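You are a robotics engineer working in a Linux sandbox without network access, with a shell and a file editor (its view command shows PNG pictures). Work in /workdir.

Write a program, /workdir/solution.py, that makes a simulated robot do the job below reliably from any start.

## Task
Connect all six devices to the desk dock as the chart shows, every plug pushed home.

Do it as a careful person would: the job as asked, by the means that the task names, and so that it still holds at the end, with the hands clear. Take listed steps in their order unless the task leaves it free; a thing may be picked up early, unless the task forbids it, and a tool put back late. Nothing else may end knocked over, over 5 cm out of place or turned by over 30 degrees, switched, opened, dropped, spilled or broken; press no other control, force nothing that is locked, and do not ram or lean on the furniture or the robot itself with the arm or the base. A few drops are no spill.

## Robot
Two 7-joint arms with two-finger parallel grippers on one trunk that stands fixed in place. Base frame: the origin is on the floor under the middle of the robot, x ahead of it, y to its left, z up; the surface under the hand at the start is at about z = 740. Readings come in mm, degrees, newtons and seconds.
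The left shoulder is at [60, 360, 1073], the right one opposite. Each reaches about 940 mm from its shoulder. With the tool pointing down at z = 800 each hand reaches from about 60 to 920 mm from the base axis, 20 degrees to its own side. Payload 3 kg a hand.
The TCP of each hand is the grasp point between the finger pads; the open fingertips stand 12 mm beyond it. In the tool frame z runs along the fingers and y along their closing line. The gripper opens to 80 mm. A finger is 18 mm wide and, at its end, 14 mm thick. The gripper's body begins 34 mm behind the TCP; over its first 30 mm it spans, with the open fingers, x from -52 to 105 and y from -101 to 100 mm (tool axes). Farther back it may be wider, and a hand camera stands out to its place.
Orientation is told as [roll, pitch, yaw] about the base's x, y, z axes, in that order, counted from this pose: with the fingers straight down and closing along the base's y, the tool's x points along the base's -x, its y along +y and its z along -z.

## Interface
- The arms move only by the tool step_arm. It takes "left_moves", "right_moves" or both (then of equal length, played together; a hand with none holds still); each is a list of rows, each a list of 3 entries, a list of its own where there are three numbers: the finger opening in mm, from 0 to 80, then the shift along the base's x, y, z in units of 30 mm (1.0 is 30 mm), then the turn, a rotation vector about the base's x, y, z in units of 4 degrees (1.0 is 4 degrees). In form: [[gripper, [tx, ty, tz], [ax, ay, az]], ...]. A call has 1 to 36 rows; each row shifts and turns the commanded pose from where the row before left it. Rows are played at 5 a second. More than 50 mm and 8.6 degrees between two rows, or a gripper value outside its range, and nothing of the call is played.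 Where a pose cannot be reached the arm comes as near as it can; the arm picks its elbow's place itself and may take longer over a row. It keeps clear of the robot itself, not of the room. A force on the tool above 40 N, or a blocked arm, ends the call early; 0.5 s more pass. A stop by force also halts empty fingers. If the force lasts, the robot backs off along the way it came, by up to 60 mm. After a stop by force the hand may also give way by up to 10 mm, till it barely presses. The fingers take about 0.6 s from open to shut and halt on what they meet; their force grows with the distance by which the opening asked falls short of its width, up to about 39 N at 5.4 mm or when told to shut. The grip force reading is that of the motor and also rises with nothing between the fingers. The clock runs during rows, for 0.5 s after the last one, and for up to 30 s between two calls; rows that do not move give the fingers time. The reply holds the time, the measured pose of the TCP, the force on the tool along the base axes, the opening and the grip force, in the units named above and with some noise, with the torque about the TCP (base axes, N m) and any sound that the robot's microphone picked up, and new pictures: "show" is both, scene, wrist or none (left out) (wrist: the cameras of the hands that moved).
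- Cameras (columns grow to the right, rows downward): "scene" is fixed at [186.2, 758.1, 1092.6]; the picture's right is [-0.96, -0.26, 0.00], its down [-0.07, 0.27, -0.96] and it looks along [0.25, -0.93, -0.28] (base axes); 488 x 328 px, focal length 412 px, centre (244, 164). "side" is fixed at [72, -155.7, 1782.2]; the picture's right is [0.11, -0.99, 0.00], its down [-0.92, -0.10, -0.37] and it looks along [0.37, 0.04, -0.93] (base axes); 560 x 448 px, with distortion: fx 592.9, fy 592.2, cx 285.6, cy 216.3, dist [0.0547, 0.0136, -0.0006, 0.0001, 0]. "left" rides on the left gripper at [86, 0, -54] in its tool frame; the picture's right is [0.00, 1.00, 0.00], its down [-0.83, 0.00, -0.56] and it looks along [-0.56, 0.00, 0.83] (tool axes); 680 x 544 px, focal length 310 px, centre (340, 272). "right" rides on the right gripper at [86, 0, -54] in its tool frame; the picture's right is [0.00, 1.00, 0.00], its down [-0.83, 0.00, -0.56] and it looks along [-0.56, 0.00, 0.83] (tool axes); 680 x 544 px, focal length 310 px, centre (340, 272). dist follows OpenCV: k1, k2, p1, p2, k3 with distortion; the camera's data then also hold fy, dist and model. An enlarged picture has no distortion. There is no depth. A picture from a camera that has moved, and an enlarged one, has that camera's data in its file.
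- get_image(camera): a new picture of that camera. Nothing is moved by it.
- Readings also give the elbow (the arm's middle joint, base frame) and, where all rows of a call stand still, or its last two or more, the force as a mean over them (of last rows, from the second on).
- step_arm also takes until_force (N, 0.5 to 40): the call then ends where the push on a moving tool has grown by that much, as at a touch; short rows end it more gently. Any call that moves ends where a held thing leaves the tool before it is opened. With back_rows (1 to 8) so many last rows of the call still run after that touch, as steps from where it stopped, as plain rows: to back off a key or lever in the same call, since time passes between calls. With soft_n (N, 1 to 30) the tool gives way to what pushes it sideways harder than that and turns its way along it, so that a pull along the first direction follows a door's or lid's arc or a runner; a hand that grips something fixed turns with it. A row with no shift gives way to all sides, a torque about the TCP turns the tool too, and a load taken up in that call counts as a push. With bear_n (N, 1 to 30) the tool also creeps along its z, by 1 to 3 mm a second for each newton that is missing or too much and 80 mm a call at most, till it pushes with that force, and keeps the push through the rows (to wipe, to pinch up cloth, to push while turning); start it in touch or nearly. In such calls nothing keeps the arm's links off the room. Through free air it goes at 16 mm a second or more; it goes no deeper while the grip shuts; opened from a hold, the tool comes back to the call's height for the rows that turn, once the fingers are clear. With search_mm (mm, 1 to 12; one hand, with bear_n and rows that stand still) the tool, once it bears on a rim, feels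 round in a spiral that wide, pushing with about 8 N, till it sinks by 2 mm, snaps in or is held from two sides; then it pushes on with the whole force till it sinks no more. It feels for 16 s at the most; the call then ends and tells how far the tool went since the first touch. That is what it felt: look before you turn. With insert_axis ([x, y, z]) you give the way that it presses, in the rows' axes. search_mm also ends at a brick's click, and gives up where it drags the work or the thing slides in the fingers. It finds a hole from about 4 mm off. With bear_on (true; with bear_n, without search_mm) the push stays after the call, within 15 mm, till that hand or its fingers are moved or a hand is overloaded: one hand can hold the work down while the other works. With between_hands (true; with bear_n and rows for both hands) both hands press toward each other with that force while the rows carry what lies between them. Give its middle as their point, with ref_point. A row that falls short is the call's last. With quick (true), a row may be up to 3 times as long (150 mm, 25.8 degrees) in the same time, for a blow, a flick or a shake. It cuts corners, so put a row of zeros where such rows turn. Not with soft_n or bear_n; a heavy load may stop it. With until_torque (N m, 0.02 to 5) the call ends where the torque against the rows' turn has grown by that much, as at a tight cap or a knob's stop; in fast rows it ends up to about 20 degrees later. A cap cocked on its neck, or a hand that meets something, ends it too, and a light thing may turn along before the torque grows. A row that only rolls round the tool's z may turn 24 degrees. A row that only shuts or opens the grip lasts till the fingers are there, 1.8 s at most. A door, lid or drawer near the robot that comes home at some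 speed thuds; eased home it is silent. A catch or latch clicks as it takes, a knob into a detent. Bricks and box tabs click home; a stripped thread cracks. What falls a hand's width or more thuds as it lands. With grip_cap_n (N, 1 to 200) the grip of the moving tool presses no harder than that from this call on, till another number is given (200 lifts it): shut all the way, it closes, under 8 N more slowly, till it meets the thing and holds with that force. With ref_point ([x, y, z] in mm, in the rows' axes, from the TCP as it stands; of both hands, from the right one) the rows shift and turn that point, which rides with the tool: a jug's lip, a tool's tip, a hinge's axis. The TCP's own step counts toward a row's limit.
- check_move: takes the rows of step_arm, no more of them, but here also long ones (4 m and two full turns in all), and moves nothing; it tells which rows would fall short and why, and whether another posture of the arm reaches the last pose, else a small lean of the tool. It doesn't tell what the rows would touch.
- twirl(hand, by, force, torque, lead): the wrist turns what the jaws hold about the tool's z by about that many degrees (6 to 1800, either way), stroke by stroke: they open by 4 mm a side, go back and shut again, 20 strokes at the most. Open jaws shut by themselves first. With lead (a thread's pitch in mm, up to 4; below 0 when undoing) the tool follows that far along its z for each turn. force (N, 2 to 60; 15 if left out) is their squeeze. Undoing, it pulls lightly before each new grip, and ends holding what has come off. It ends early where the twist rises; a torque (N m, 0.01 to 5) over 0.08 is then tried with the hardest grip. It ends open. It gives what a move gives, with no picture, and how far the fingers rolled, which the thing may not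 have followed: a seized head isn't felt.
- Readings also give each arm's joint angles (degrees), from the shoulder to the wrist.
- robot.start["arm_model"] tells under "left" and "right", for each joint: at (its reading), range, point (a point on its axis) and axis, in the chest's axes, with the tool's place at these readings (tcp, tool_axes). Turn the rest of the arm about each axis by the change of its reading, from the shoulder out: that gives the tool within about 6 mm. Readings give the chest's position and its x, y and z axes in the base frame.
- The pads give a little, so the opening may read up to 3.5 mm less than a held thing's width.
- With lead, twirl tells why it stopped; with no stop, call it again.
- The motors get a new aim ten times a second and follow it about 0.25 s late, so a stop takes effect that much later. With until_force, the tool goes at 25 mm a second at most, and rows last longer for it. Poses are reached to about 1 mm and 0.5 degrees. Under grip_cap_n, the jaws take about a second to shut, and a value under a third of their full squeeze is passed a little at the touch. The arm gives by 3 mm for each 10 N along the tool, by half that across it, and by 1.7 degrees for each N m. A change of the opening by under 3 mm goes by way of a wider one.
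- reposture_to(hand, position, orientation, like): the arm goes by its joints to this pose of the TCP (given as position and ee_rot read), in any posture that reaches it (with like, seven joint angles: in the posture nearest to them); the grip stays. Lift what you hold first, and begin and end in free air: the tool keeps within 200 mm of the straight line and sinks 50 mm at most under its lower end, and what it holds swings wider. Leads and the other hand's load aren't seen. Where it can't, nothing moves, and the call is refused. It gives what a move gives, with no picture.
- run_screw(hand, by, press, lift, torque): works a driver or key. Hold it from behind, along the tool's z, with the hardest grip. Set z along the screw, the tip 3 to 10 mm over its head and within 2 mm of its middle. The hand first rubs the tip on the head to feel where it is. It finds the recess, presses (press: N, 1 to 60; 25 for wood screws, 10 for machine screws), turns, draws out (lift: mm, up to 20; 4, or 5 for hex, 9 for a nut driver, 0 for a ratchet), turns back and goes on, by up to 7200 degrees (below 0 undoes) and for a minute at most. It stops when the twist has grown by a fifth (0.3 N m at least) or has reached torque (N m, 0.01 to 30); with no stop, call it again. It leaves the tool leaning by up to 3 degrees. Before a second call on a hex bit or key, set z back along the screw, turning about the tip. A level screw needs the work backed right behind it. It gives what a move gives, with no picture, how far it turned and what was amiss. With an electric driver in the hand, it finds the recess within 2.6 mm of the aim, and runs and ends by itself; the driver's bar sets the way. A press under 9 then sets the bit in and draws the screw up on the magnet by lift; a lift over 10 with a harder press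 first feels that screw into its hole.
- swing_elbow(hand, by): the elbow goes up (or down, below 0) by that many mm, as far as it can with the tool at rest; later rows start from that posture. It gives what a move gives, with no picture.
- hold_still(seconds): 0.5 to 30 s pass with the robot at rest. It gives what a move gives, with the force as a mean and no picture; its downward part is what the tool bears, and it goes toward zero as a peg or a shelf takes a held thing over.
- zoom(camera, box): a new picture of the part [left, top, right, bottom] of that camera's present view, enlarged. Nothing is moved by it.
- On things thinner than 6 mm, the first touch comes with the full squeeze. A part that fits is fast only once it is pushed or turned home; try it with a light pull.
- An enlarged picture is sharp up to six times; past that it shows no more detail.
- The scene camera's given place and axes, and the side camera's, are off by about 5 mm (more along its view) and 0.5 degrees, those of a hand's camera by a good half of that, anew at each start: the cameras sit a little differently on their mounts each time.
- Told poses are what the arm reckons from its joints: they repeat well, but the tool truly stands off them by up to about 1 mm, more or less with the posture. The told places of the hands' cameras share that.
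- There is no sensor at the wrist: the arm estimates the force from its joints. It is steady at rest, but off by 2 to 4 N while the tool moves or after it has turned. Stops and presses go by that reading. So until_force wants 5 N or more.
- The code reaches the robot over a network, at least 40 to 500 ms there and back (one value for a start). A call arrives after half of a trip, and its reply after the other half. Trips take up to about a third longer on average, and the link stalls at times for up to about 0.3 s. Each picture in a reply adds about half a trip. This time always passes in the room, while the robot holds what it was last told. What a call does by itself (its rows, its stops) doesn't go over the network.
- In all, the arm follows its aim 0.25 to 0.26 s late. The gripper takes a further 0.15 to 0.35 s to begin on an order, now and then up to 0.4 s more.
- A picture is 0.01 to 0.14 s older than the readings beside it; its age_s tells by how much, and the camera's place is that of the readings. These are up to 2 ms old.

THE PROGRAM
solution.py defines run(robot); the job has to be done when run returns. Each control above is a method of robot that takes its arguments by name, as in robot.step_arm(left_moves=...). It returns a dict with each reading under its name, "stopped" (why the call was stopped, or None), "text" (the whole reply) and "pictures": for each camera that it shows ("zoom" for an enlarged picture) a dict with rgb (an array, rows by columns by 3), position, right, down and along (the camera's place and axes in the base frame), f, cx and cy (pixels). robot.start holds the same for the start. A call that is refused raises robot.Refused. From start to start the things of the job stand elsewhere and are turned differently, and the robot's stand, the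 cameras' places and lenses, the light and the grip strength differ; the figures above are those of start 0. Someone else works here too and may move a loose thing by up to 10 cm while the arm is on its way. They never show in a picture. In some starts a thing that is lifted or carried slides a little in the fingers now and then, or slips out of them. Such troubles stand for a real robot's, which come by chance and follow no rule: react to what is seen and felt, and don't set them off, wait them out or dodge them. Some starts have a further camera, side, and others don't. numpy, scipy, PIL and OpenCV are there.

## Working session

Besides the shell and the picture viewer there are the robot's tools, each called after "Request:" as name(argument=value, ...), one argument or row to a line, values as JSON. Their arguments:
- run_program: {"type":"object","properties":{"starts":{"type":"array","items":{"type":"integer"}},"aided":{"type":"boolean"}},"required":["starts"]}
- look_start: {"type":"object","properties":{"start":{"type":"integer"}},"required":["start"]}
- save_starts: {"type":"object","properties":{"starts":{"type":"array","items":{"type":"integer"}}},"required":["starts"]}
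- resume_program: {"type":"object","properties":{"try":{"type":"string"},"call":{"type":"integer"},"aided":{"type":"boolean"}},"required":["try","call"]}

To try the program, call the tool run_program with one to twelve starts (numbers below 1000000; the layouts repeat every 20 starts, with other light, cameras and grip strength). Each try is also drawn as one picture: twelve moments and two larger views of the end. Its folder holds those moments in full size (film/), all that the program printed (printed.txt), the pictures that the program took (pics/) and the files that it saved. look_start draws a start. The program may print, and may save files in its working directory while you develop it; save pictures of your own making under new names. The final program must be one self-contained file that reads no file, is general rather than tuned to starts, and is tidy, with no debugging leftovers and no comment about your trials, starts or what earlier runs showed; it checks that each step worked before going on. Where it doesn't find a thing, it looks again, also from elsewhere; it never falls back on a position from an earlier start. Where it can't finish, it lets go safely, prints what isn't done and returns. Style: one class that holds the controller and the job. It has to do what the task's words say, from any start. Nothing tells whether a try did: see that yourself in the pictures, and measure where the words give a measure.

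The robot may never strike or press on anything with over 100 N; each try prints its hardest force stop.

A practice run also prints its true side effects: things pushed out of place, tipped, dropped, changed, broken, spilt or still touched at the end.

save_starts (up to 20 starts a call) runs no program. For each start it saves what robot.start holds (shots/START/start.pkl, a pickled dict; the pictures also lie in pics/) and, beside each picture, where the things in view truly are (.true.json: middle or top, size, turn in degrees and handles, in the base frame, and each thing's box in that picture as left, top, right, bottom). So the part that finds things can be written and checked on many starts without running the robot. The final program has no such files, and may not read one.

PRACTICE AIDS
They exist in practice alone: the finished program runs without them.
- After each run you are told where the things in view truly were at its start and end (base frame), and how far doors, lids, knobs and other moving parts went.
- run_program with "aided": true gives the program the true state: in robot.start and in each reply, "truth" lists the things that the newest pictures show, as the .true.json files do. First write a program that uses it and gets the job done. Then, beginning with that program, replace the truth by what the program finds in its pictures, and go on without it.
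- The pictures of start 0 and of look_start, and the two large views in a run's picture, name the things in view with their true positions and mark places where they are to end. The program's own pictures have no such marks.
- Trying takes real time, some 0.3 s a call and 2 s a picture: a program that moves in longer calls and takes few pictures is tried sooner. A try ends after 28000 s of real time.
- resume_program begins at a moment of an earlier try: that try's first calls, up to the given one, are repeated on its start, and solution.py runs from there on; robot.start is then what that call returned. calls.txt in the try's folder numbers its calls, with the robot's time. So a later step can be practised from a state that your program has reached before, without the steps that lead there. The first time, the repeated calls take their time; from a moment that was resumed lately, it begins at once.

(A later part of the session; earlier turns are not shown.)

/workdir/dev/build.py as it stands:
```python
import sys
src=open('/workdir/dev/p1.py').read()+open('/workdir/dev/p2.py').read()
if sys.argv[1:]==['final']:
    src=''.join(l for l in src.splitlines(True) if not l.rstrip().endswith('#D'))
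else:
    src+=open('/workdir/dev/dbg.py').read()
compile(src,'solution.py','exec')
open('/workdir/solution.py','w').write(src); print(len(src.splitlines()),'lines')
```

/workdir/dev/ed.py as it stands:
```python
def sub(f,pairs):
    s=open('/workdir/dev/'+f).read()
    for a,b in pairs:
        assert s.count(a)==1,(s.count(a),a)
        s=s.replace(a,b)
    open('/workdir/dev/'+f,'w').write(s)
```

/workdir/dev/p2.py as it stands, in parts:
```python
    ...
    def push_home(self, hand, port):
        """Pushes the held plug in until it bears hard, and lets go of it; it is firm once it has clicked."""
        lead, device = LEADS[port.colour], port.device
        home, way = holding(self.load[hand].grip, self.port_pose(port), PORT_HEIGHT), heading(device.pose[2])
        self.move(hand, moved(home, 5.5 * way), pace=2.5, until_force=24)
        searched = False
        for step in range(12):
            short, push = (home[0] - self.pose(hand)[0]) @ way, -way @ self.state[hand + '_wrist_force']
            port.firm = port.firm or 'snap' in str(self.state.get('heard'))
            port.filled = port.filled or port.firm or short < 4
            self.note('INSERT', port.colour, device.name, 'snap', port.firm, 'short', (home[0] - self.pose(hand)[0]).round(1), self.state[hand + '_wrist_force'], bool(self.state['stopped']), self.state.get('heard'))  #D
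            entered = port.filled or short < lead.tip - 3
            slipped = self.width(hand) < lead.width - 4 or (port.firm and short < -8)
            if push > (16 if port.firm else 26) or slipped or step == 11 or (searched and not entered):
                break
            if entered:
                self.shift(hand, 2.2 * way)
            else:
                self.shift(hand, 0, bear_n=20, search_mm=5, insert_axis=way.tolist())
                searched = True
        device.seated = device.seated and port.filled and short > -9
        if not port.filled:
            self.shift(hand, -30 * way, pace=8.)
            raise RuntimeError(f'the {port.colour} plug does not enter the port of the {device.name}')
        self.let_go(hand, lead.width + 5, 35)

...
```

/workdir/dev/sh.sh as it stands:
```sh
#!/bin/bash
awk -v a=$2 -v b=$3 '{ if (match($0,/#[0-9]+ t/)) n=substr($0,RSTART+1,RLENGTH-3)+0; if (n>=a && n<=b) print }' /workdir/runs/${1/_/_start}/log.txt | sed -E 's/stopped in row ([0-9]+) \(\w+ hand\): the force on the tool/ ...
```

Request:
run_program(
  starts=[180,185,186,189,192,196,198,199,181,184,187,194],
)

```text
start 180: the program ran to its end; ended at 630 s after 325 calls; force stops 0; side effects: none; picture: runs/034_start180/film.png
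truly, at the start (base frame, mm): yellow lead middle [311.0, 77.0, 742.0]; yellow plug middle [458.0, -92.0, 747.0], turned -83.0 degrees; yellow plug middle [413.0, 276.0, 747.0], turned -83.0 degrees; blue lead middle [376.0, 76.0, 743.0]; blue plug middle [460.0, -43.0, 745.0], turned -93.0 degrees; blue plug middle [480.0, 187.0, 745.0], turned -92.0 degrees; black lead middle [393.0, 82.0, 745.0]; black plug middle [422.0, 22.0, 745.0], turned -96.0 degrees; green lead middle [381.0, -279.0, 745.0]; green plug middle [421.0, -212.0, 746.0], turned -68.0 degrees; green plug middle [461.0, -287.0, 745.0], turned -61.0 degrees; red lead middle [394.0, -285.0, 742.0]; red plug middle [496.0, -178.0, 745.0], turned -93.0 degrees; red plug middle [478.0, -408.0, 745.0], turned -95.0 degrees; white lead middle [331.0, -313.0, 742.0]; white plug middle [459.0, -129.0, 745.0], turned -91.0 degrees
truly, at the end (base frame, mm): yellow lead middle [419.0, 94.0, 749.0]; yellow plug middle [545.0, -91.0, 768.0], turned -90.0 degrees; yellow plug middle [545.0, 286.0, 768.0], turned -90.0 degrees; blue lead middle [444.0, 51.0, 754.0]; blue plug middle [543.0, -53.0, 768.0], turned -90.0 degrees; blue plug middle [528.0, 181.0, 768.0], turned -90.0 degrees; black lead middle [465.0, 41.0, 751.0]; black plug middle [543.0, -15.0, 768.0], turned -90.0 degrees; green lead middle [482.0, -252.0, 763.0]; green plug middle [545.0, -205.0, 768.0], turned -90.0 degrees; green plug middle [550.0, -297.0, 768.0], turned -90.0 degrees; red lead middle [456.0, -286.0, 752.0]; red plug middle [542.0, -167.0, 768.0], turned -90.0 degrees; red plug middle [552.0, -403.0, 768.0], turned -90.0 degrees; white lead middle [413.0, -312.0, 749.0]; white plug middle [543.0, -129.0, 768.0], turned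 -90.0 degrees
t 630.1 views 75 calls 325

start 185: the program ran to its end; ended at 743 s after 401 calls; force stops 2, the hardest at 40 N; side effects: none; picture: runs/034_start185/film.png
truly, at the start (base frame, mm): yellow lead middle [410.0, 133.0, 743.0]; yellow plug middle [527.0, -58.0, 747.0], turned -93.0 degrees; yellow plug middle [544.0, 313.0, 747.0], turned -93.0 degrees; blue lead middle [333.0, 75.0, 742.0]; blue plug middle [397.0, -60.0, 745.0], turned -104.0 degrees; blue plug middle [452.0, 164.0, 745.0], turned -104.0 degrees; black lead middle [503.0, 96.0, 744.0]; black plug middle [538.0, 35.0, 745.0], turned -90.0 degrees; green lead middle [431.0, -208.0, 746.0]; green plug middle [502.0, -169.0, 746.0], turned -96.0 degrees; green plug middle [491.0, -264.0, 746.0], turned -99.0 degrees; red lead middle [388.0, -234.0, 743.0]; red plug middle [468.0, -109.0, 745.0], turned -83.0 degrees; red plug middle [493.0, -334.0, 746.0], turned -82.0 degrees; white lead middle [467.0, -318.0, 742.0]; white plug middle [551.0, -111.0, 745.0], turned -81.0 degrees
truly, at the end (base frame, mm): yellow lead middle [477.0, 150.0, 749.0]; yellow plug middle [595.0, -41.0, 768.0], turned -90.0 degrees; yellow plug middle [595.0, 309.0, 768.0], turned -90.0 degrees; blue lead middle [489.0, 105.0, 753.0]; blue plug middle [593.0, -3.0, 768.0], turned -90.0 degrees; blue plug middle [578.0, 218.0, 768.0], turned -90.0 degrees; black lead middle [524.0, 85.0, 751.0]; black plug middle [593.0, 35.0, 768.0], turned -90.0 degrees; green lead middle [531.0, -197.0, 763.0]; green plug middle [595.0, -155.0, 768.0], turned -90.0 degrees; green plug middle [600.0, -240.0, 768.0], turned -90.0 degrees; red lead middle [504.0, -234.0, 753.0];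 red plug middle [592.0, -117.0, 768.0], turned -90.0 degrees; red plug middle [602.0, -348.0, 768.0], turned -90.0 degrees; white lead middle [480.0, -279.0, 750.0]; white plug middle [593.0, -79.0, 768.0], turned -90.0 degrees
544 s: the fingers did not close on the red plug alone
t 742.4 views 85 calls 401

start 186: the program ran to its end; ended at 652 s after 401 calls; force stops 1, the hardest at 40 N; side effects: none; picture: runs/034_start186/film.png
truly, at the start (base frame, mm): yellow lead middle [351.0, 182.0, 742.0]; yellow plug middle [480.0, 0.0, 747.0], turned -89.0 degrees; yellow plug middle [472.0, 371.0, 747.0], turned -89.0 degrees; blue lead middle [373.0, 134.0, 742.0]; blue plug middle [498.0, 52.0, 745.0], turned -73.0 degrees; blue plug middle [429.0, 273.0, 745.0], turned -73.0 degrees; black lead middle [421.0, 157.0, 744.0]; black plug middle [457.0, 97.0, 745.0], turned -89.0 degrees; green lead middle [373.0, -149.0, 743.0]; green plug middle [449.0, -123.0, 745.0], turned -106.0 degrees; green plug middle [424.0, -212.0, 745.0], turned -106.0 degrees; red lead middle [341.0, -200.0, 743.0]; red plug middle [422.0, -85.0, 746.0], turned -90.0 degrees; red plug middle [449.0, -309.0, 745.0], turned -89.0 degrees; white lead middle [357.0, -219.0, 743.0]; white plug middle [499.0, -46.0, 745.0], turned -95.0 degrees
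truly, at the end (base frame, mm): yellow lead middle [416.0, 193.0, 749.0]; yellow plug middle [545.0, 13.0, 768.0], turned -90.0 degrees; yellow plug middle [545.0, 379.0, 768.0], turned -90.0 degrees; blue lead middle [440.0, 159.0, 753.0]; blue plug middle [543.0, 51.0, 768.0], turned -90.0 degrees; blue plug middle [528.0, 271.0, 768.0], turned -90.0 degrees; black lead middle [466.0, 140.0, 751.0]; black plug middle [543.0, 89.0, 768.0], turned -90.0 degrees; green lead middle [482.0, -145.0, 763.0]; green plug middle [545.0, -100.0, 768.0], turned -90.0 degrees; green plug middle [550.0, -192.0, 768.0], turned -90.0 degrees; red lead middle [454.0, -181.0, 754.0]; red plug middle [542.0, -63.0, 768.0], turned -90.0 degrees; red plug middle [552.0, -293.0, 768.0], turned -90.0 degrees; white lead middle [430.0, -207.0, 750.0]; white plug middle [543.0, -24.0, 768.0], turned -90.0 degrees
t 651.8 views 84 calls 401

start 189: the program ran to its end; ended at 560 s after 326 calls; force stops 0; side effects: none; picture: runs/034_start189/film.png
truly, at the start (base frame, mm): yellow lead middle [296.0, 126.0, 742.0]; yellow plug middle [422.0, -60.0, 747.0], turned -90.0 degrees; yellow plug middle [422.0, 311.0, 747.0], turned -90.0 degrees; blue lead middle [346.0, 124.0, 742.0]; blue plug middle [408.0, -12.0, 745.0], turned -105.0 degrees; blue plug middle [467.0, 212.0, 745.0], turned -105.0 degrees; black lead middle [393.0, 98.0, 744.0]; black plug middle [426.0, 35.0, 745.0], turned -92.0 degrees; green lead middle [388.0, -189.0, 743.0]; green plug middle [458.0, -149.0, 745.0], turned -95.0 degrees; green plug middle [450.0, -240.0, 745.0], turned -95.0 degrees; red lead middle [347.0, -236.0, 742.0]; red plug middle [419.0, -107.0, 745.0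], turned -80.0 degrees; red plug middle [458.0, -334.0, 745.0], turned -80.0 degrees; white lead middle [317.0, -237.0, 742.0]; white plug middle [489.0, -80.0, 745.0], turned -103.0 degrees
truly, at the end (base frame, mm): yellow lead middle [417.0, 142.0, 749.0]; yellow plug middle [545.0, -37.0, 768.0], turned -90.0 degrees; yellow plug middle [545.0, 328.0, 768.0], turned -90.0 degrees; blue lead middle [439.0, 106.0, 752.0]; blue plug middle [543.0, 1.0, 768.0], turned -90.0 degrees; blue plug middle [528.0, 215.0, 768.0], turned -90.0 degrees; black lead middle [468.0, 83.0, 751.0]; black plug middle [543.0, 39.0, 768.0], turned -90.0 degrees; green lead middle [482.0, -198.0, 764.0]; green plug middle [546.0, -151.0, 768.0], turned -90.0 degrees; green plug middle [551.0, -244.0, 768.0], turned -90.0 degrees; red lead middle [456.0, -231.0, 752.0]; red plug middle [542.0, -113.0, 768.0], turned -90.0 degrees; red plug middle [552.0, -347.0, 768.0], turned -90.0 degrees; white lead middle [407.0, -265.0, 750.0]; white plug middle [543.0, -75.0, 768.0], turned -90.0 degrees
t 560.0 views 74 calls 326

start 192: the program ran to its end; ended at 565 s after 348 calls; force stops 2, the hardest at 40 N; side effects: none; picture: runs/034_start192/film.png
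truly, at the start (base frame, mm): yellow lead middle [295.0, 174.0, 742.0]; yellow plug middle [381.0, -33.0, 747.0], turned -102.0 degrees; yellow plug middle [455.0, 331.0, 747.0], turned -102.0 degrees; blue lead middle [394.0, 113.0, 742.0]; blue plug middle [488.0, -3.0, 745.0], turned -90.0 degrees; blue plug middle [488.0, 228.0, 745.0], turned -90.0 degrees; black lead middle [424.0, 100.0, 744.0]; black plug middle [458.0, 38.0, 745.0], turned -92.0 degrees; green lead middle [399.0, -225.0, 745.0]; green plug middle [471.0, -192.0, 745.0], turned -99.0 degrees; green plug middle [460.0, -273.0, 745.0], turned -93.0 degrees; red lead middle [406.0, -247.0, 744.0]; red plug middle [487.0, -132.0, 745.0], turned -93.0 degrees; red plug middle [508.0, -360.0, 745.0], turned -90.0 degrees; white lead middle [308.0, -290.0, 742.0]; white plug middle [414.0, -93.0, 745.0], turned -85.0 degrees
truly, at the end (base frame, mm): yellow lead middle [418.0, 148.0, 749.0]; yellow plug middle [545.0, -36.0, 768.0], turned -90.0 degrees; yellow plug middle [545.0, 335.0, 768.0], turned -90.0 degrees; blue lead middle [441.0, 113.0, 752.0]; blue plug middle [543.0, 2.0, 768.0], turned -90.0 degrees; blue plug middle [528.0, 228.0, 768.0], turned -90.0 degrees; black lead middle [471.0, 87.0, 751.0]; black plug middle [543.0, 40.0, 768.0], turned -90.0 degrees; green lead middle [481.0, -194.0, 762.0]; green plug middle [545.0, -150.0, 768.0], turned -90.0 degrees; green plug middle [550.0, -233.0, 768.0], turned -90.0 degrees; red lead middle [468.0, -230.0, 760.0]; red plug middle [542.0, -112.0, 768.0], turned -90.0 degrees; red plug middle [552.0, -353.0, 768.0], turned -90.0 degrees; white lead middle [414.0, -260.0, 749.0]; white plug middle [543.0, -73.0, 768.0],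 turned -90.0 degrees
t 565.1 views 77 calls 348

start 196: the program ran to its end; ended at 570 s after 362 calls; force stops 0; side effects: none; picture: runs/034_start196/film.png
truly, at the start (base frame, mm): yellow lead middle [370.0, 75.0, 736.0]; yellow plug middle [499.0, -108.0, 747.0], turned -89.0 degrees; yellow plug middle [492.0, 263.0, 747.0], turned -89.0 degrees; blue lead middle [516.0, 110.0, 742.0]; blue plug middle [614.0, -2.0, 745.0], turned -87.0 degrees; blue plug middle [606.0, 229.0, 745.0], turned -88.0 degrees; black lead middle [523.0, 82.0, 746.0]; black plug middle [546.0, 13.0, 746.0], turned -102.0 degrees; green lead middle [520.0, -276.0, 743.0]; green plug middle [588.0, -233.0, 745.0], turned -92.0 degrees; green plug middle [584.0, -325.0, 745.0], turned -92.0 degrees; red lead middle [453.0, -277.0, 742.0]; red plug middle [546.0, -162.0, 745.0], turned -90.0 degrees; red plug middle [545.0, -393.0, 745.0], turned -90.0 degrees; white lead middle [456.0, -317.0, 742.0]; white plug middle [576.0, -128.0, 745.0], turned -89.0 degrees
truly, at the end (base frame, mm): yellow lead middle [517.0, 91.0, 749.0]; yellow plug middle [645.0, -91.0, 768.0], turned -90.0 degrees; yellow plug middle [645.0, 279.0, 768.0], turned -90.0 degrees; blue lead middle [541.0, 55.0, 753.0]; blue plug middle [643.0, -53.0, 768.0], turned -90.0 degrees; blue plug middle [628.0, 169.0, 768.0], turned -90.0 degrees; black lead middle [572.0, 41.0, 751.0]; black plug middle [643.0, -15.0, 768.0], turned -90.0 degrees; green lead middle [583.0, -255.0, 764.0]; green plug middle [646.0, -205.0, 768.0], turned -90.0 degrees; green plug middle [650.0, -304.0, 768.0], turned -90.0 degrees; red lead middle [556.0, -284.0, 752.0]; red plug middle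 [642.0, -167.0, 768.0], turned -90.0 degrees; red plug middle [652.0, -400.0, 768.0], turned -90.0 degrees; white lead middle [511.0, -310.0, 749.0]; white plug middle [643.0, -129.0, 768.0], turned -90.0 degrees
t 570.4 views 82 calls 362

start 198: the program ran to its end; ended at 505 s after 331 calls; force stops 2, the hardest at 40 N; side effects: none; picture: runs/034_start198/film.png
truly, at the start (base frame, mm): yellow lead middle [400.0, 158.0, 744.0]; yellow plug middle [547.0, -5.0, 747.0], turned -84.0 degrees; yellow plug middle [505.0, 363.0, 747.0], turned -78.0 degrees; blue lead middle [365.0, 145.0, 742.0]; blue plug middle [476.0, 45.0, 745.0], turned -83.0 degrees; blue plug middle [443.0, 270.0, 745.0], turned -82.0 degrees; black lead middle [501.0, 144.0, 744.0]; black plug middle [540.0, 85.0, 745.0], turned -87.0 degrees; green lead middle [437.0, -196.0, 743.0]; green plug middle [486.0, -132.0, 745.0], turned -72.0 degrees; green plug middle [514.0, -220.0, 745.0], turned -72.0 degrees; red lead middle [423.0, -158.0, 742.0]; red plug middle [539.0, -65.0, 745.0], turned -102.0 degrees; red plug middle [490.0, -291.0, 745.0], turned -102.0 degrees; white lead middle [315.0, -215.0, 737.0]; white plug middle [382.0, -13.0, 745.0], turned -81.0 degrees
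truly, at the end (base frame, mm): yellow lead middle [469.0, 204.0, 748.0]; yellow plug middle [595.0, 18.0, 768.0], turned -90.0 degrees; yellow plug middle [595.0, 395.0, 768.0], turned -90.0 degrees; blue lead middle [492.0, 170.0, 751.0]; blue plug middle [593.0, 56.0, 768.0], turned -90.0 degrees; blue plug middle [578.0, 287.0, 767.0], turned -90.0 degrees; black lead middle [522.0, 141.0, 752.0]; black plug middle [593.0, 94.0, 768.0], turned -90.0 degrees; green lead middle [532.0, -142.0, 763.0]; green plug middle [596.0, -95.0, 768.0], turned -90.0 degrees; green plug middle [600.0, -188.0, 768.0], turned -90.0 degrees; red lead middle [505.0, -175.0, 752.0]; red plug middle [592.0, -57.0, 768.0], turned -90.0 degrees; red plug middle [602.0, -290.0, 768.0], turned -90.0 degrees; white lead middle [461.0, -197.0, 749.0]; white plug middle [593.0, -19.0, 768.0], turned -90.0 degrees
t 504.7 views 72 calls 331

start 199: the program ran to its end; ended at 690 s after 341 calls; force stops 1, the hardest at 40 N; side effects: none; picture: runs/034_start199/film.png
truly, at the start (base frame, mm): yellow lead middle [436.0, 142.0, 742.0]; yellow plug middle [565.0, -41.0, 747.0], turned -89.0 degrees; yellow plug middle [558.0, 330.0, 747.0], turned -89.0 degrees; blue lead middle [375.0, 104.0, 744.0]; blue plug middle [473.0, -11.0, 746.0], turned -91.0 degrees; blue plug middle [467.0, 214.0, 746.0], turned -94.0 degrees; black lead middle [483.0, 130.0, 744.0]; black plug middle [510.0, 65.0, 745.0], turned -98.0 degrees; green lead middle [435.0, -227.0, 743.0]; green plug middle [464.0, -152.0, 745.0], turned -56.0 degrees; green plug middle [516.0, -228.0, 745.0], turned -56.0 degrees; red lead middle [395.0, -233.0, 745.0]; red plug middle [460.0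, -101.0, 746.0], turned -78.0 degrees; red plug middle [511.0, -327.0, 745.0], turned -78.0 degrees; white lead middle [412.0, -264.0, 742.0]; white plug middle [527.0, -76.0, 745.0], turned -92.0 degrees
truly, at the end (base frame, mm): yellow lead middle [469.0, 145.0, 749.0]; yellow plug middle [595.0, -41.0, 768.0], turned -90.0 degrees; yellow plug middle [595.0, 336.0, 768.0], turned -90.0 degrees; blue lead middle [492.0, 110.0, 753.0]; blue plug middle [593.0, -3.0, 768.0], turned -90.0 degrees; blue plug middle [578.0, 228.0, 768.0], turned -90.0 degrees; black lead middle [517.0, 93.0, 751.0]; black plug middle [593.0, 35.0, 768.0], turned -90.0 degrees; green lead middle [532.0, -201.0, 763.0]; green plug middle [596.0, -155.0, 768.0], turned -90.0 degrees; green plug middle [600.0, -246.0, 768.0], turned -90.0 degrees; red lead middle [503.0, -228.0, 753.0]; red plug middle [592.0, -117.0, 768.0], turned -90.0 degrees; red plug middle [602.0, -338.0, 768.0], turned -90.0 degrees; white lead middle [462.0, -261.0, 749.0]; white plug middle [593.0, -79.0, 768.0], turned -90.0 degrees
t 689.9 views 75 calls 341

start 181: the program ran to its end; ended at 551 s after 356 calls; force stops 0; side effects: none; picture: runs/034_start181/film.png
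truly, at the start (base frame, mm): yellow lead middle [307.0, 143.0, 742.0]; yellow plug middle [443.0, -34.0, 747.0], turned -87.0 degrees; yellow plug middle [421.0, 336.0, 747.0], turned -87.0 degrees; blue lead middle [430.0, 151.0, 742.0]; blue plug middle [511.0, 38.0, 745.0], turned -83.0 degrees; blue plug middle [483.0, 267.0, 745.0], turned -83.0 degrees; black lead middle [388.0, 102.0, 744.0]; black plug middle [415.0, 36.0, 746.0], turned -98.0 degrees; green lead middle [418.0, -257.0, 743.0]; green plug middle [477.0, -203.0, 745.0], turned -82.0 degrees; green plug middle [490.0, -294.0, 745.0], turned -82.0 degrees; red lead middle [392.0, -251.0, 742.0]; red plug middle [513.0, -166.0, 745.0], turned -106.0 degrees; red plug middle [449.0, -388.0, 745.0], turned -106.0 degrees; white lead middle [317.0, -281.0, 742.0]; white plug middle [410.0, -77.0, 745.0], turned -81.0 degrees
truly, at the end (base frame, mm): yellow lead middle [414.0, 134.0, 749.0]; yellow plug middle [545.0, -41.0, 768.0], turned -90.0 degrees; yellow plug middle [545.0, 314.0, 768.0], turned -90.0 degrees; blue lead middle [459.0, 121.0, 753.0]; blue plug middle [543.0, -3.0, 768.0], turned -90.0 degrees; blue plug middle [528.0, 233.0, 768.0], turned -90.0 degrees; black lead middle [465.0, 76.0, 754.0]; black plug middle [543.0, 35.0, 768.0], turned -90.0 degrees; green lead middle [481.0, -200.0, 764.0]; green plug middle [545.0, -155.0, 768.0], turned -90.0 degrees; green plug middle [550.0, -244.0, 768.0], turned -90.0 degrees; red lead middle [456.0, -234.0, 752.0]; red plug middle [542.0, -117.0, 768.0], turned -90.0 degrees; red plug middle [552.0, -349.0, 768.0], turned -90.0 degrees; white lead middle [412.0, -263.0, 749.0]; white plug middle [543.0, -79.0, 768.0],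 turned -90.0 degrees
t 550.9 views 78 calls 356

start 184: the program ran to its end; ended at 460 s after 303 calls; force stops 0; side effects: none; picture: runs/034_start184/film.png
truly, at the start (base frame, mm): yellow lead middle [335.0, 135.0, 742.0]; yellow plug middle [466.0, -48.0, 747.0], turned -89.0 degrees; yellow plug middle [458.0, 323.0, 747.0], turned -89.0 degrees; blue lead middle [338.0, 106.0, 742.0]; blue plug middle [448.0, 5.0, 745.0], turned -82.0 degrees; blue plug middle [414.0, 233.0, 745.0], turned -83.0 degrees; black lead middle [409.0, 140.0, 744.0]; black plug middle [429.0, 73.0, 745.0], turned -104.0 degrees; green lead middle [375.0, -222.0, 743.0]; green plug middle [430.0, -164.0, 745.0], turned -78.0 degrees; green plug middle [449.0, -254.0, 745.0], turned -78.0 degrees; red lead middle [338.0, -213.0, 742.0]; red plug middle [456.0, -123.0, 745.0], turned -104.0 degrees; red plug middle [402.0, -347.0, 745.0], turned -104.0 degrees; white lead middle [307.0, -290.0, 742.0]; white plug middle [381.0, -79.0, 745.0], turned -76.0 degrees
truly, at the end (base frame, mm): yellow lead middle [417.0, 140.0, 749.0]; yellow plug middle [545.0, -41.0, 768.0], turned -90.0 degrees; yellow plug middle [545.0, 327.0, 768.0], turned -90.0 degrees; blue lead middle [442.0, 110.0, 753.0]; blue plug middle [543.0, -3.0, 768.0], turned -90.0 degrees; blue plug middle [528.0, 230.0, 768.0], turned -90.0 degrees; black lead middle [467.0, 89.0, 751.0]; black plug middle [543.0, 35.0, 768.0], turned -90.0 degrees; green lead middle [482.0, -205.0, 764.0]; green plug middle [545.0, -155.0, 768.0], turned -90.0 degrees; green plug middle [550.0, -253.0, 768.0], turned -90.0 degrees; red lead middle [456.0, -235.0, 753.0]; red plug middle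 [542.0, -117.0, 768.0], turned -90.0 degrees; red plug middle [552.0, -351.0, 768.0], turned -90.0 degrees; white lead middle [412.0, -264.0, 749.0]; white plug middle [543.0, -79.0, 768.0], turned -90.0 degrees
t 460.1 views 71 calls 303

start 187: the program ran to its end; ended at 691 s after 411 calls; force stops 1, the hardest at 40 N; side effects: none; picture: runs/034_start187/film.png
truly, at the start (base frame, mm): yellow lead middle [274.0, 212.0, 740.0]; yellow plug middle [341.0, -2.0, 747.0], turned -106.0 degrees; yellow plug middle [446.0, 354.0, 747.0], turned -106.0 degrees; blue lead middle [393.0, 163.0, 742.0]; blue plug middle [488.0, 47.0, 745.0], turned -90.0 degrees; blue plug middle [488.0, 278.0, 745.0], turned -90.0 degrees; black lead middle [450.0, 138.0, 744.0]; black plug middle [488.0, 79.0, 745.0], turned -87.0 degrees; green lead middle [376.0, -174.0, 743.0]; green plug middle [438.0, -122.0, 745.0], turned -85.0 degrees; green plug middle [446.0, -214.0, 745.0], turned -85.0 degrees; red lead middle [374.0, -182.0, 742.0]; red plug middle [480.0, -79.0, 745.0], turned -97.0 degrees; red plug middle [452.0, -308.0, 745.0], turned -97.0 degrees; white lead middle [318.0, -233.0, 742.0]; white plug middle [425.0, -36.0, 745.0], turned -85.0 degrees
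truly, at the end (base frame, mm): yellow lead middle [416.0, 186.0, 748.0]; yellow plug middle [544.0, 5.0, 767.0], turned -90.0 degrees; yellow plug middle [545.0, 371.0, 768.0], turned -90.0 degrees; blue lead middle [440.0, 151.0, 752.0]; blue plug middle [543.0, 43.0, 768.0], turned -90.0 degrees; blue plug middle [528.0, 265.0, 768.0], turned -89.0 degrees; black lead middle [472.0, 125.0, 750.0]; black plug middle [543.0, 81.0, 767.0], turned -89.0 degrees; green lead middle [482.0, -152.0, 761.0]; green plug middle [545.0, -108.0, 768.0], turned -90.0 degrees; green plug middle [551.0, -197.0, 768.0], turned -90.0 degrees; red lead middle [456.0, -188.0, 752.0]; red plug middle [542.0, -70.0, 768.0], turned -90.0 degrees; red plug middle [552.0, -303.0, 768.0], turned -90.0 degrees; white lead middle [411.0, -214.0, 749.0]; white plug middle [543.0, -32.0, 768.0], turned -90.0 degrees
t 691.0 views 93 calls 411

start 194: the program ran to its end; ended at 596 s after 364 calls; force stops 0; side effects: none; picture: runs/034_start194/film.png
truly, at the start (base frame, mm): yellow lead middle [349.0, 266.0, 742.0]; yellow plug middle [417.0, 53.0, 747.0], turned -106.0 degrees; yellow plug middle [522.0, 408.0, 747.0], turned -107.0 degrees; blue lead middle [403.0, 206.0, 742.0]; blue plug middle [508.0, 99.0, 745.0], turned -85.0 degrees; blue plug middle [486.0, 329.0, 745.0], turned -85.0 degrees; black lead middle [451.0, 208.0, 744.0]; black plug middle [481.0, 143.0, 745.0], turned -95.0 degrees; green lead middle [466.0, -127.0, 743.0]; green plug middle [537.0, -87.0, 745.0], turned -95.0 degrees; green plug middle [528.0, -179.0, 745.0], turned -95.0 degrees; red lead middle [412.0, -136.0, 742.0]; red plug middle [495.0, -14.0, 745.0],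 turned -87.0 degrees; red plug middle [514.0, -241.0, 745.0], turned -83.0 degrees; white lead middle [411.0, -168.0, 742.0]; white plug middle [533.0, 21.0, 745.0], turned -89.0 degrees
truly, at the end (base frame, mm): yellow lead middle [466.0, 233.0, 749.0]; yellow plug middle [595.0, 52.0, 768.0], turned -90.0 degrees; yellow plug middle [595.0, 415.0, 768.0], turned -90.0 degrees; blue lead middle [493.0, 206.0, 753.0]; blue plug middle [593.0, 90.0, 768.0], turned -90.0 degrees; blue plug middle [578.0, 331.0, 768.0], turned -90.0 degrees; black lead middle [520.0, 177.0, 751.0]; black plug middle [593.0, 128.0, 768.0], turned -90.0 degrees; green lead middle [531.0, -106.0, 764.0]; green plug middle [596.0, -62.0, 768.0], turned -90.0 degrees; green plug middle [600.0, -148.0, 768.0], turned -90.0 degrees; red lead middle [504.0, -136.0, 753.0]; red plug middle [592.0, -24.0, 768.0], turned -90.0 degrees; red plug middle [602.0, -246.0, 768.0], turned -90.0 degrees; white lead middle [458.0, -162.0, 749.0]; white plug middle [593.0, 14.0, 768.0], turned -90.0 degrees
t 596.1 views 86 calls 364
```

```bash
cd /workdir; cp dev/p1.py dev/p1_034.py; cp dev/p2.py dev/p2_034.py; bash dev/lg.sh 034; grep -h "^top" runs/034*/log.txt; grep -h "^shoulder" runs/034*/log.txt | awk '$NF!="None"{print $NF}' | sort -n | uniq -c | tr '\n' ' '; grep -E "shoulder|REPRESS|inspect|INSERT yel" runs/034_start187/log.txt | cut -c1-120
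```

```text
== 034_start180 t 630.1 views 75 calls 325
  CARRY gre/doc gre/spe red/doc red/mic whi/doc whi/pro bla/doc blu/doc blu/dri yel/doc yel/rou
== 034_start181 t 550.9 views 78 calls 356
  gre/doc WAY(red 35) LAY gre/spe dr23 ~ red/doc red/mic whi/doc whi/pro bla/doc WAY(blu 24) LAY dr58 blu/doc blu/dri yel/doc yel/rou
== 034_start184 t 460.1 views 71 calls 303
  gre/doc gre/spe dr17 red/doc red/mic whi/doc whi/pro bla/doc blu/doc blu/dri yel/doc yel/rou
== 034_start185 t 742.4 views 85 calls 401
  CARRY LAY [STOP#69] [STOP#70] gre/doc gre/spe LAY ~ bla/doc blu/doc dr55 blu/dri yel/doc yel/rou red/doc WAY(whi 16) LAY light(2.6) light(2.1) 
  !! t544 #282 v55 the fingers did not close on the red plug alone
 red/doc red/mic whi/doc whi/pro
== 034_start186 t 651.8 views 84 calls 401
  CARRY [STOP#57] gre/doc WAY(red 0) LAY gre/spe LAY bla/doc blu/doc blu/dri yel/doc yel/rou ~ sh(v54 yel rou 5.5 5.2 moved None) red/doc WAY(whi 4) LAY ~ red/mic ~ ~ sh(v64 red mic 3.8 4.4 moved None) whi/doc ~ whi/pro sh(v74 red mic 3.8 4.6 moved 0.2) sh(v83 yel rou 5.5 5.4 moved 0.2)
== 034_start187 t 691.0 views 93 calls 411
  gre/doc gre/spe WAY(red 4) dr70 LAY LAY red/doc red/mic whi/doc whi/pro bla/doc [STOP#243] blu/doc blu/dri yel/doc ~ ~ ~ ~ ~ yel/rou dr14 sh(v71 bla doc 4.1 -0.4 moved -0.8) insp(v72 bla False True -0.5 -0.5 0 0.53) REPRESS
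== 034_start189 t 560.0 views 74 calls 326
  CARRY gre/doc gre/spe red/doc red/mic whi/doc whi/pro bla/doc blu/doc blu/dri yel/doc yel/rou
== 034_start192 t 565.1 views 77 calls 348
  [STOP#16] CARRY [STOP#36] bla/doc blu/doc blu/dri yel/doc yel/rou gre/doc WAY(red 3) LAY gre/spe red/doc red/mic whi/doc whi/pro
== 034_start194 t 596.1 views 86 calls 364
  gre/doc gre/spe red/doc red/mic whi/doc whi/pro bla/doc blu/doc blu/dri yel/doc yel/rou sh(v64 bla doc 3.1 1.8 moved 1.6) sh(v72 whi pro 10.8 -2.0 moved -0.8) insp(v73 whi False True 0.9 0.3 0 0.58) REPRESS
== 034_start196 t 570.4 views 82 calls 362
  CARRY LAY CARRY gre/doc gre/spe red/doc red/mic whi/doc whi/pro bla/doc WAY(blu 32) LAY blu/doc blu/dri yel/doc yel/rou
== 034_start198 t 504.7 views 72 calls 331
  [STOP#15] [STOP#16] CARRY gre/doc gre/spe dr28 red/doc red/mic bla/doc blu/doc blu/dri yel/doc yel/rou whi/doc whi/pro
== 034_start199 t 689.9 views 75 calls 341
  CARRY LAY [STOP#80] gre/doc gre/spe red/doc red/mic whi/doc whi/pro bla/doc blu/doc blu/dri yel/doc yel/rou
top [674.  181.4  15.6] [674.2 181.4  15.1] [ 0.2 -0.2  0. ] 0.59
top [ 723.8 -411.9  -22.7] [ 726.  -411.5  -22.5] [2.3 0.5 0. ] 0.77
top [695.2 333.2  19.4] [695.8 332.2  19. ] [ 0.7 -1.3  0. ] 0.71
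top [660.9 208.1   6. ] [661.7 207.5   6.2] [ 0.8 -0.4  0. ] 0.63
top [676.3 278.2 -21.6] [676.5 278.6 -21.4] [0.3 0.5 0. ] 0.8
top [762.9 160.9  12.3] [763.1 160.9  12.3] [0.2 0.  0. ] 0.7
top [ 775.  -374.5  -23.6] [ 771.8 -373.7  -22.4] [-2.9  1.4  0. ] 0.77
top [730. 317.  19.] [730.8 317.6  16.6] [ 1.3 -0.9  0. ] 0.7
top [709.1 258.7   0.7] [709.7 258.7   0.7] [0.6 0.  0. ] 0.79
      2 -0.8       3 -0.6       9 -0.4      30 -0.2      70 0.0      36 0.2       5 0.4       1 1.6 shoulder green dock 3.8 -1.2 moved None
shoulder green speaker 3.8 -0.6 moved None
shoulder red dock 3.7 -0.8 moved None
shoulder red microphone 3.7 -1.8 moved None
shoulder white dock 10.6 -1.0 moved None
shoulder white projector 10.8 -1.6 moved None
shoulder black dock 4.0 0.4 moved None
shoulder blue dock 6.9 -0.6 moved None
shoulder blue drive 7.0 0.6 moved None
INSERT yellow dock snap False short [ 3.6 -0.5  0.8] [3.6, -2.2, 0.1] True None
INSERT yellow dock snap False short [ 3.6 -0.6  0.8] [-3.3, -1.4, 1.8] False None
INSERT yellow dock snap False short [ 3.6 -0.5  0.8] [-11.2, 1.5, 5.3] False None
INSERT yellow dock snap False short [ 3.2 -0.5  0.7] [-15.9, 2.0, 4.2] False None
INSERT yellow dock snap False short [ 1.4 -0.3  0.5] [-18.7, 3.0, 6.3] False None
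INSERT yellow dock snap True short [-0.4 -0.4  0.3] [-22.2, 3.5, 7.1] False snap
shoulder yellow dock 5.4 -1.6 moved None
INSERT yellow router snap True short [-0.7 -0.7  0.1] [-17.0, 0.3, -1.7] False snap
shoulder yellow router 5.5 -0.6 moved None
shoulder yellow router 5.5 -0.4 moved 0.2
shoulder blue drive 7.1 0.6 moved 0.0
shoulder black dock 4.1 -0.4 moved -0.8
inspect black dock False True -0.5 -0.5 0 0.53
REPRESS black dock
shoulder black dock 3.8 -0.2 moved -0.6
shoulder blue dock 7.0 -0.8 moved -0.2
shoulder yellow dock 5.5 -1.8 moved -0.2
shoulder white dock 10.8 -1.0 moved 0.0
shoulder red dock 3.8 -0.8 moved 0.0
shoulder green dock 3.8 -1.8 moved -0.6
shoulder green speaker 3.8 -0.6 moved 0.0
shoulder red microphone 3.8 -2.0 moved -0.2
shoulder white projector 10.9 -1.8 moved -0.2
shoulder white projector 10.7 -1.8 moved -0.2
shoulder red microphone 3.8 -1.8 moved 0.0
shoulder green speaker 3.8 -0.6 moved 0.0
shoulder green dock 3.7 -1.8 moved -0.6
shoulder red dock 3.7 -1.2 moved -0.4
shoulder white dock 10.6 -1.0 moved 0.0
shoulder yellow dock 5.4 -1.8 moved -0.2
shoulder blue dock 6.8 -0.6 moved 0.0
shoulder black dock 4.0 -0.2 moved 0.0
shoulder blue drive 7.0 0.4 moved -0.2
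shoulder yellow router 5.5 -0.6 moved 0.0
```

```bash
cd /workdir; bash dev/sh.sh 034_187 238 246 200; echo; bash dev/sh.sh 034_198 14 17 200; grep -h "passed its" runs/034_start198/log.txt | cut -c130-420; echo;  bash dev/sh.sh 034_185 67 72 200; echo; bash dev/sh.sh 034_186 55 60 200;  echo; bash dev/sh.sh 034_199 79 82 200
```

```text
#238 t417.4 l n3 p[483.0, 75.5, 811.7] r[0.3, -9.9, -2.7] F[-0.2, 1.3, 0.4] w43.6  
VIEW 50 #239 cpu 48
cand black [503.  75.  -1.]0.76 [502.  75.   0.]0.74 [507.  75.  -0.]0.66
cand blue [503.  46.   0.]0.88 [502.  46.  -0.]0.86 [504.  46.   0.]0.86 [493.  66.  95.]0.35
cand yellow [458.  32.  52.]0.01 [479.  92. -56.]0.01 [462. 155.  35.]0.02 [470. 210. 110.]0.04 [449.  77. -90.]0.03
sighted black [503.2  74.4  -2.5] -> [502.7  75.1  -1. ] 0.76
DRAW black [502.7  75.1  -1. ] 20 [421.3  78.  752. ] [379.   93.4 754. ] [471.5  86.4  -0.3]
travel left [[421.0, 78.0, 786.0]] lean 0 lack -18.0 ends [30. 30.]
#240 t421.2 l n3 p[421.5, 77.5, 786.0] r[-0.6, 0.0, -8.1] F[-0.5, -0.6, 0.0] w19.4  
#241 t422.4 l n2 p[421.6, 78.5, 777.6] r[0.0, 0.1, -8.1] F[0.4, -0.3, -0.4] w19.4  
#242 t424.3 l n6 p[421.4, 78.4, 760.3] r[0.1, -0.3, -8.1] F[-0.5, -1.1, 1.9] w19.4  
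#243 t426.6 l n9 p[420.5, 77.5, 752.4] r[0.0, 0.2, -8.1] F[1.2, -0.1, -0.5] w19.4 STOP8 passed its limit at 40 N (the readings are from after the stop); the commanded pose is now the measured one ['st
#244 t428.2 l n2 p[420.6, 77.5, 752.3] r[0.0, 0.2, -8.1] F[0.8, 0.6, -0.3] w4.0 stopped in row 2 (left hand): the held thing left the tool; the commanded pose is now the measured one ['stopped in row 
#245 t431.0 l n10 p[379.3, 93.8, 753.6] r[-0.2, -0.1, -0.1] F[-0.6, -1.5, 0.7] w2.9  
#246 t432.5 l n2 p[379.3, 93.8, 753.6] r[-0.2, -0.1, -0.1] F[-0.5, -1.3, 0.9] w15.8  

#14 t33.2 l n4 p[573.2, -1.2, 792.7] r[0.0, -13.9, 0.3] F[0.8, 1.6, 0.8] w62.0  
#15 t35.2 l n32 p[587.9, -0.9, 795.0] r[0.0, -13.9, 0.3] F[-0.1, -2.6, -0.6] w62.0 STOP8 passed its limit at 40 N (the readings are from after the stop); the commanded pose is now the measured one ['s
#16 t37.0 l n26 p[595.4, -2.3, 794.5] r[0.0, -13.6, 0.1] F[-0.2, 0.9, 0.8] w62.0 STOP7 passed its limit at 40 N (the readings are from after the stop); the commanded pose is now the measured one ['sto
#17 t38.4 l n23 p[595.6, -2.9, 794.4] r[0.2, -13.4, 0.0] F[1.0, 2.0, -0.4] w62.0 STOP4 
pushed dock short 3.0 [1.0, 2.0, -0.4] True
, 38, -2] stopped in row 8 (left hand): the force on the tool passed its limit at 40 N (the readings are from after the stop); the commanded pose is now the measured one ['stopped in row 8 (left hand): the force on the tool passed its limit at 40 N (the readings are from after the stop); th
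39, -2] stopped in row 7 (left hand): the force on the tool passed its limit at 40 N (the readings are from after the stop); the commanded pose is now the measured one ['stopped in row 7 (left hand): the force on the tool passed its limit at 40 N (the readings are from after the stop); the 

#67 t147.5 r n4 p[490.3, -442.4, 783.3] r[0.3, -14.2, 0.0] F[1.1, 0.3, -1.4] w32.1  
#68 t151.8 r n36 p[530.4, -441.7, 785.1] r[0.3, -14.2, 0.1] F[-0.4, -1.5, -0.3] w32.1 STOP18 
#69 t153.3 r n25 p[534.0, -441.3, 785.4] r[0.2, -14.2, 0.0] F[-0.5, 0.6, 0.2] w32.1 STOP4 passed its limit at 40 N (the readings are from after the stop); the commanded pose is now the measured one ['
#70 t157.1 r n24 p[565.7, -442.0, 788.6] r[0.3, -14.2, 0.1] F[0.3, 1.1, 0.8] w32.1 STOP16 passed its limit at 40 N (the readings are from after the stop); the commanded pose is now the measured one ['
#71 t160.0 r n11 p[585.4, -442.7, 788.3] r[0.2, -13.7, -0.1] F[-15.2, 0.7, 0.0] w32.1  
pushed projector short -0.1 [-15.2, 0.7, 0.0] False
#72 t161.4 r n3 p[565.0, -441.7, 789.6] r[0.3, -14.2, 0.0] F[-0.1, -0.7, 0.6] w32.1  
travel right [[518.0, -441.0, 893.0]] lean 6 lack -1.5 ends [10.8 30. ]

#56 t109.6 l n7 p[506.9, 270.9, 782.1] r[0.0, -42.9, 0.1] F[1.3, 0.6, -1.9] w7.9  
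#57 t112.2 l n10 p[527.1, 270.8, 783.6] r[0.0, -42.9, 0.1] F[-3.1, -0.9, 1.3] w7.9 STOP10 passed its limit at 40 N (the readings are from after the stop); the commanded pose is now the measured one ['
pushed drive short -3.3 [-3.1, -0.9, 1.3] True
#58 t113.5 l n3 p[502.1, 270.4, 784.0] r[0.0, -42.9, 0.1] F[-0.6, -0.9, 0.2] w7.9  
travel left [[480.0, 270.0, 1000.0]] lean 0 lack -1.5 ends [ 9.2 30. ]
#59 t116.1 l n8 p[479.3, 270.5, 1000.9] r[0.0, 0.1, 0.1] F[-1.0, -0.5, 1.2] w7.9  
#60 t117.3 l n0 p[430.0, 259.6, 1020.0] r[-0.1, -0.2, 0.2] F[-1.7, -0.8, 0.6] w7.9  
travel left [[463.0, 270.0, 933.0]] lean 6 lack -18.0 ends [30. 30.]

#79 t176.1 r n7 p[556.4, -252.6, 782.9] r[-0.7, -42.8, 0.3] F[-2.3, -3.1, 0.9] w30.1  
#80 t180.8 r n20 p[597.0, -252.9, 786.5] r[-0.6, -42.7, 0.5] F[-0.6, 2.3, 0.7] w30.1 STOP19 passed its limit at 40 N (the readings are from after the stop); the commanded pose is now the measured one 
pushed speaker short -0.3 [-0.6, 2.3, 0.7] True
#81 t182.5 r n3 p[572.5, -252.9, 786.5] r[-0.6, -42.8, 0.5] F[-0.7, 1.0, 0.9] w30.1  
travel right [[533.0, -253.0, 931.0]] lean 6 lack -5.4 ends [17.4 30. ]
#82 t185.1 r n7 p[531.8, -252.6, 930.9] r[0.0, -6.0, 0.1] F[0.2, 1.2, -2.1] w79.7  
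VIEW 20 #83 cpu 23
confirm speaker [ 611.6 -252.5    0. ] -> [ 614.4 -245.5    0. ] 0.72
travel right [[537.0, -336.0, 869.0]] lean 6 lack -18.0 ends [30. 30.]
```

```bash
cd /workdir/dev; python - <<'E'
from ed import sub
sub('p2.py',[
('''        """Pushes the held plug in until it bears hard, and lets go of it; it is firm once it has clicked."""
''','''        """Pushes the held plug in until it bears hard and goes no farther, and lets go of it.
        It is firm once it has clicked."""
'''),
("""        searched = False
        for step in range(12):
""","""        searched, bore, before = False, False, np.inf
        for step in range(12):
"""),
("""            if push > (16 if port.firm else 26) or slipped or step == 11 or (searched and not entered):
                break
""","""            bears = port.firm and push > 16
            ended = push > 26 or (bears and (bore or before - short < .4))
            if ended or slipped or step == 11 or (searched and not entered):
                break
            bore, before = bears, short
"""),
])
E
cd ..; python dev/build.py
```

```text
1485 lines
```

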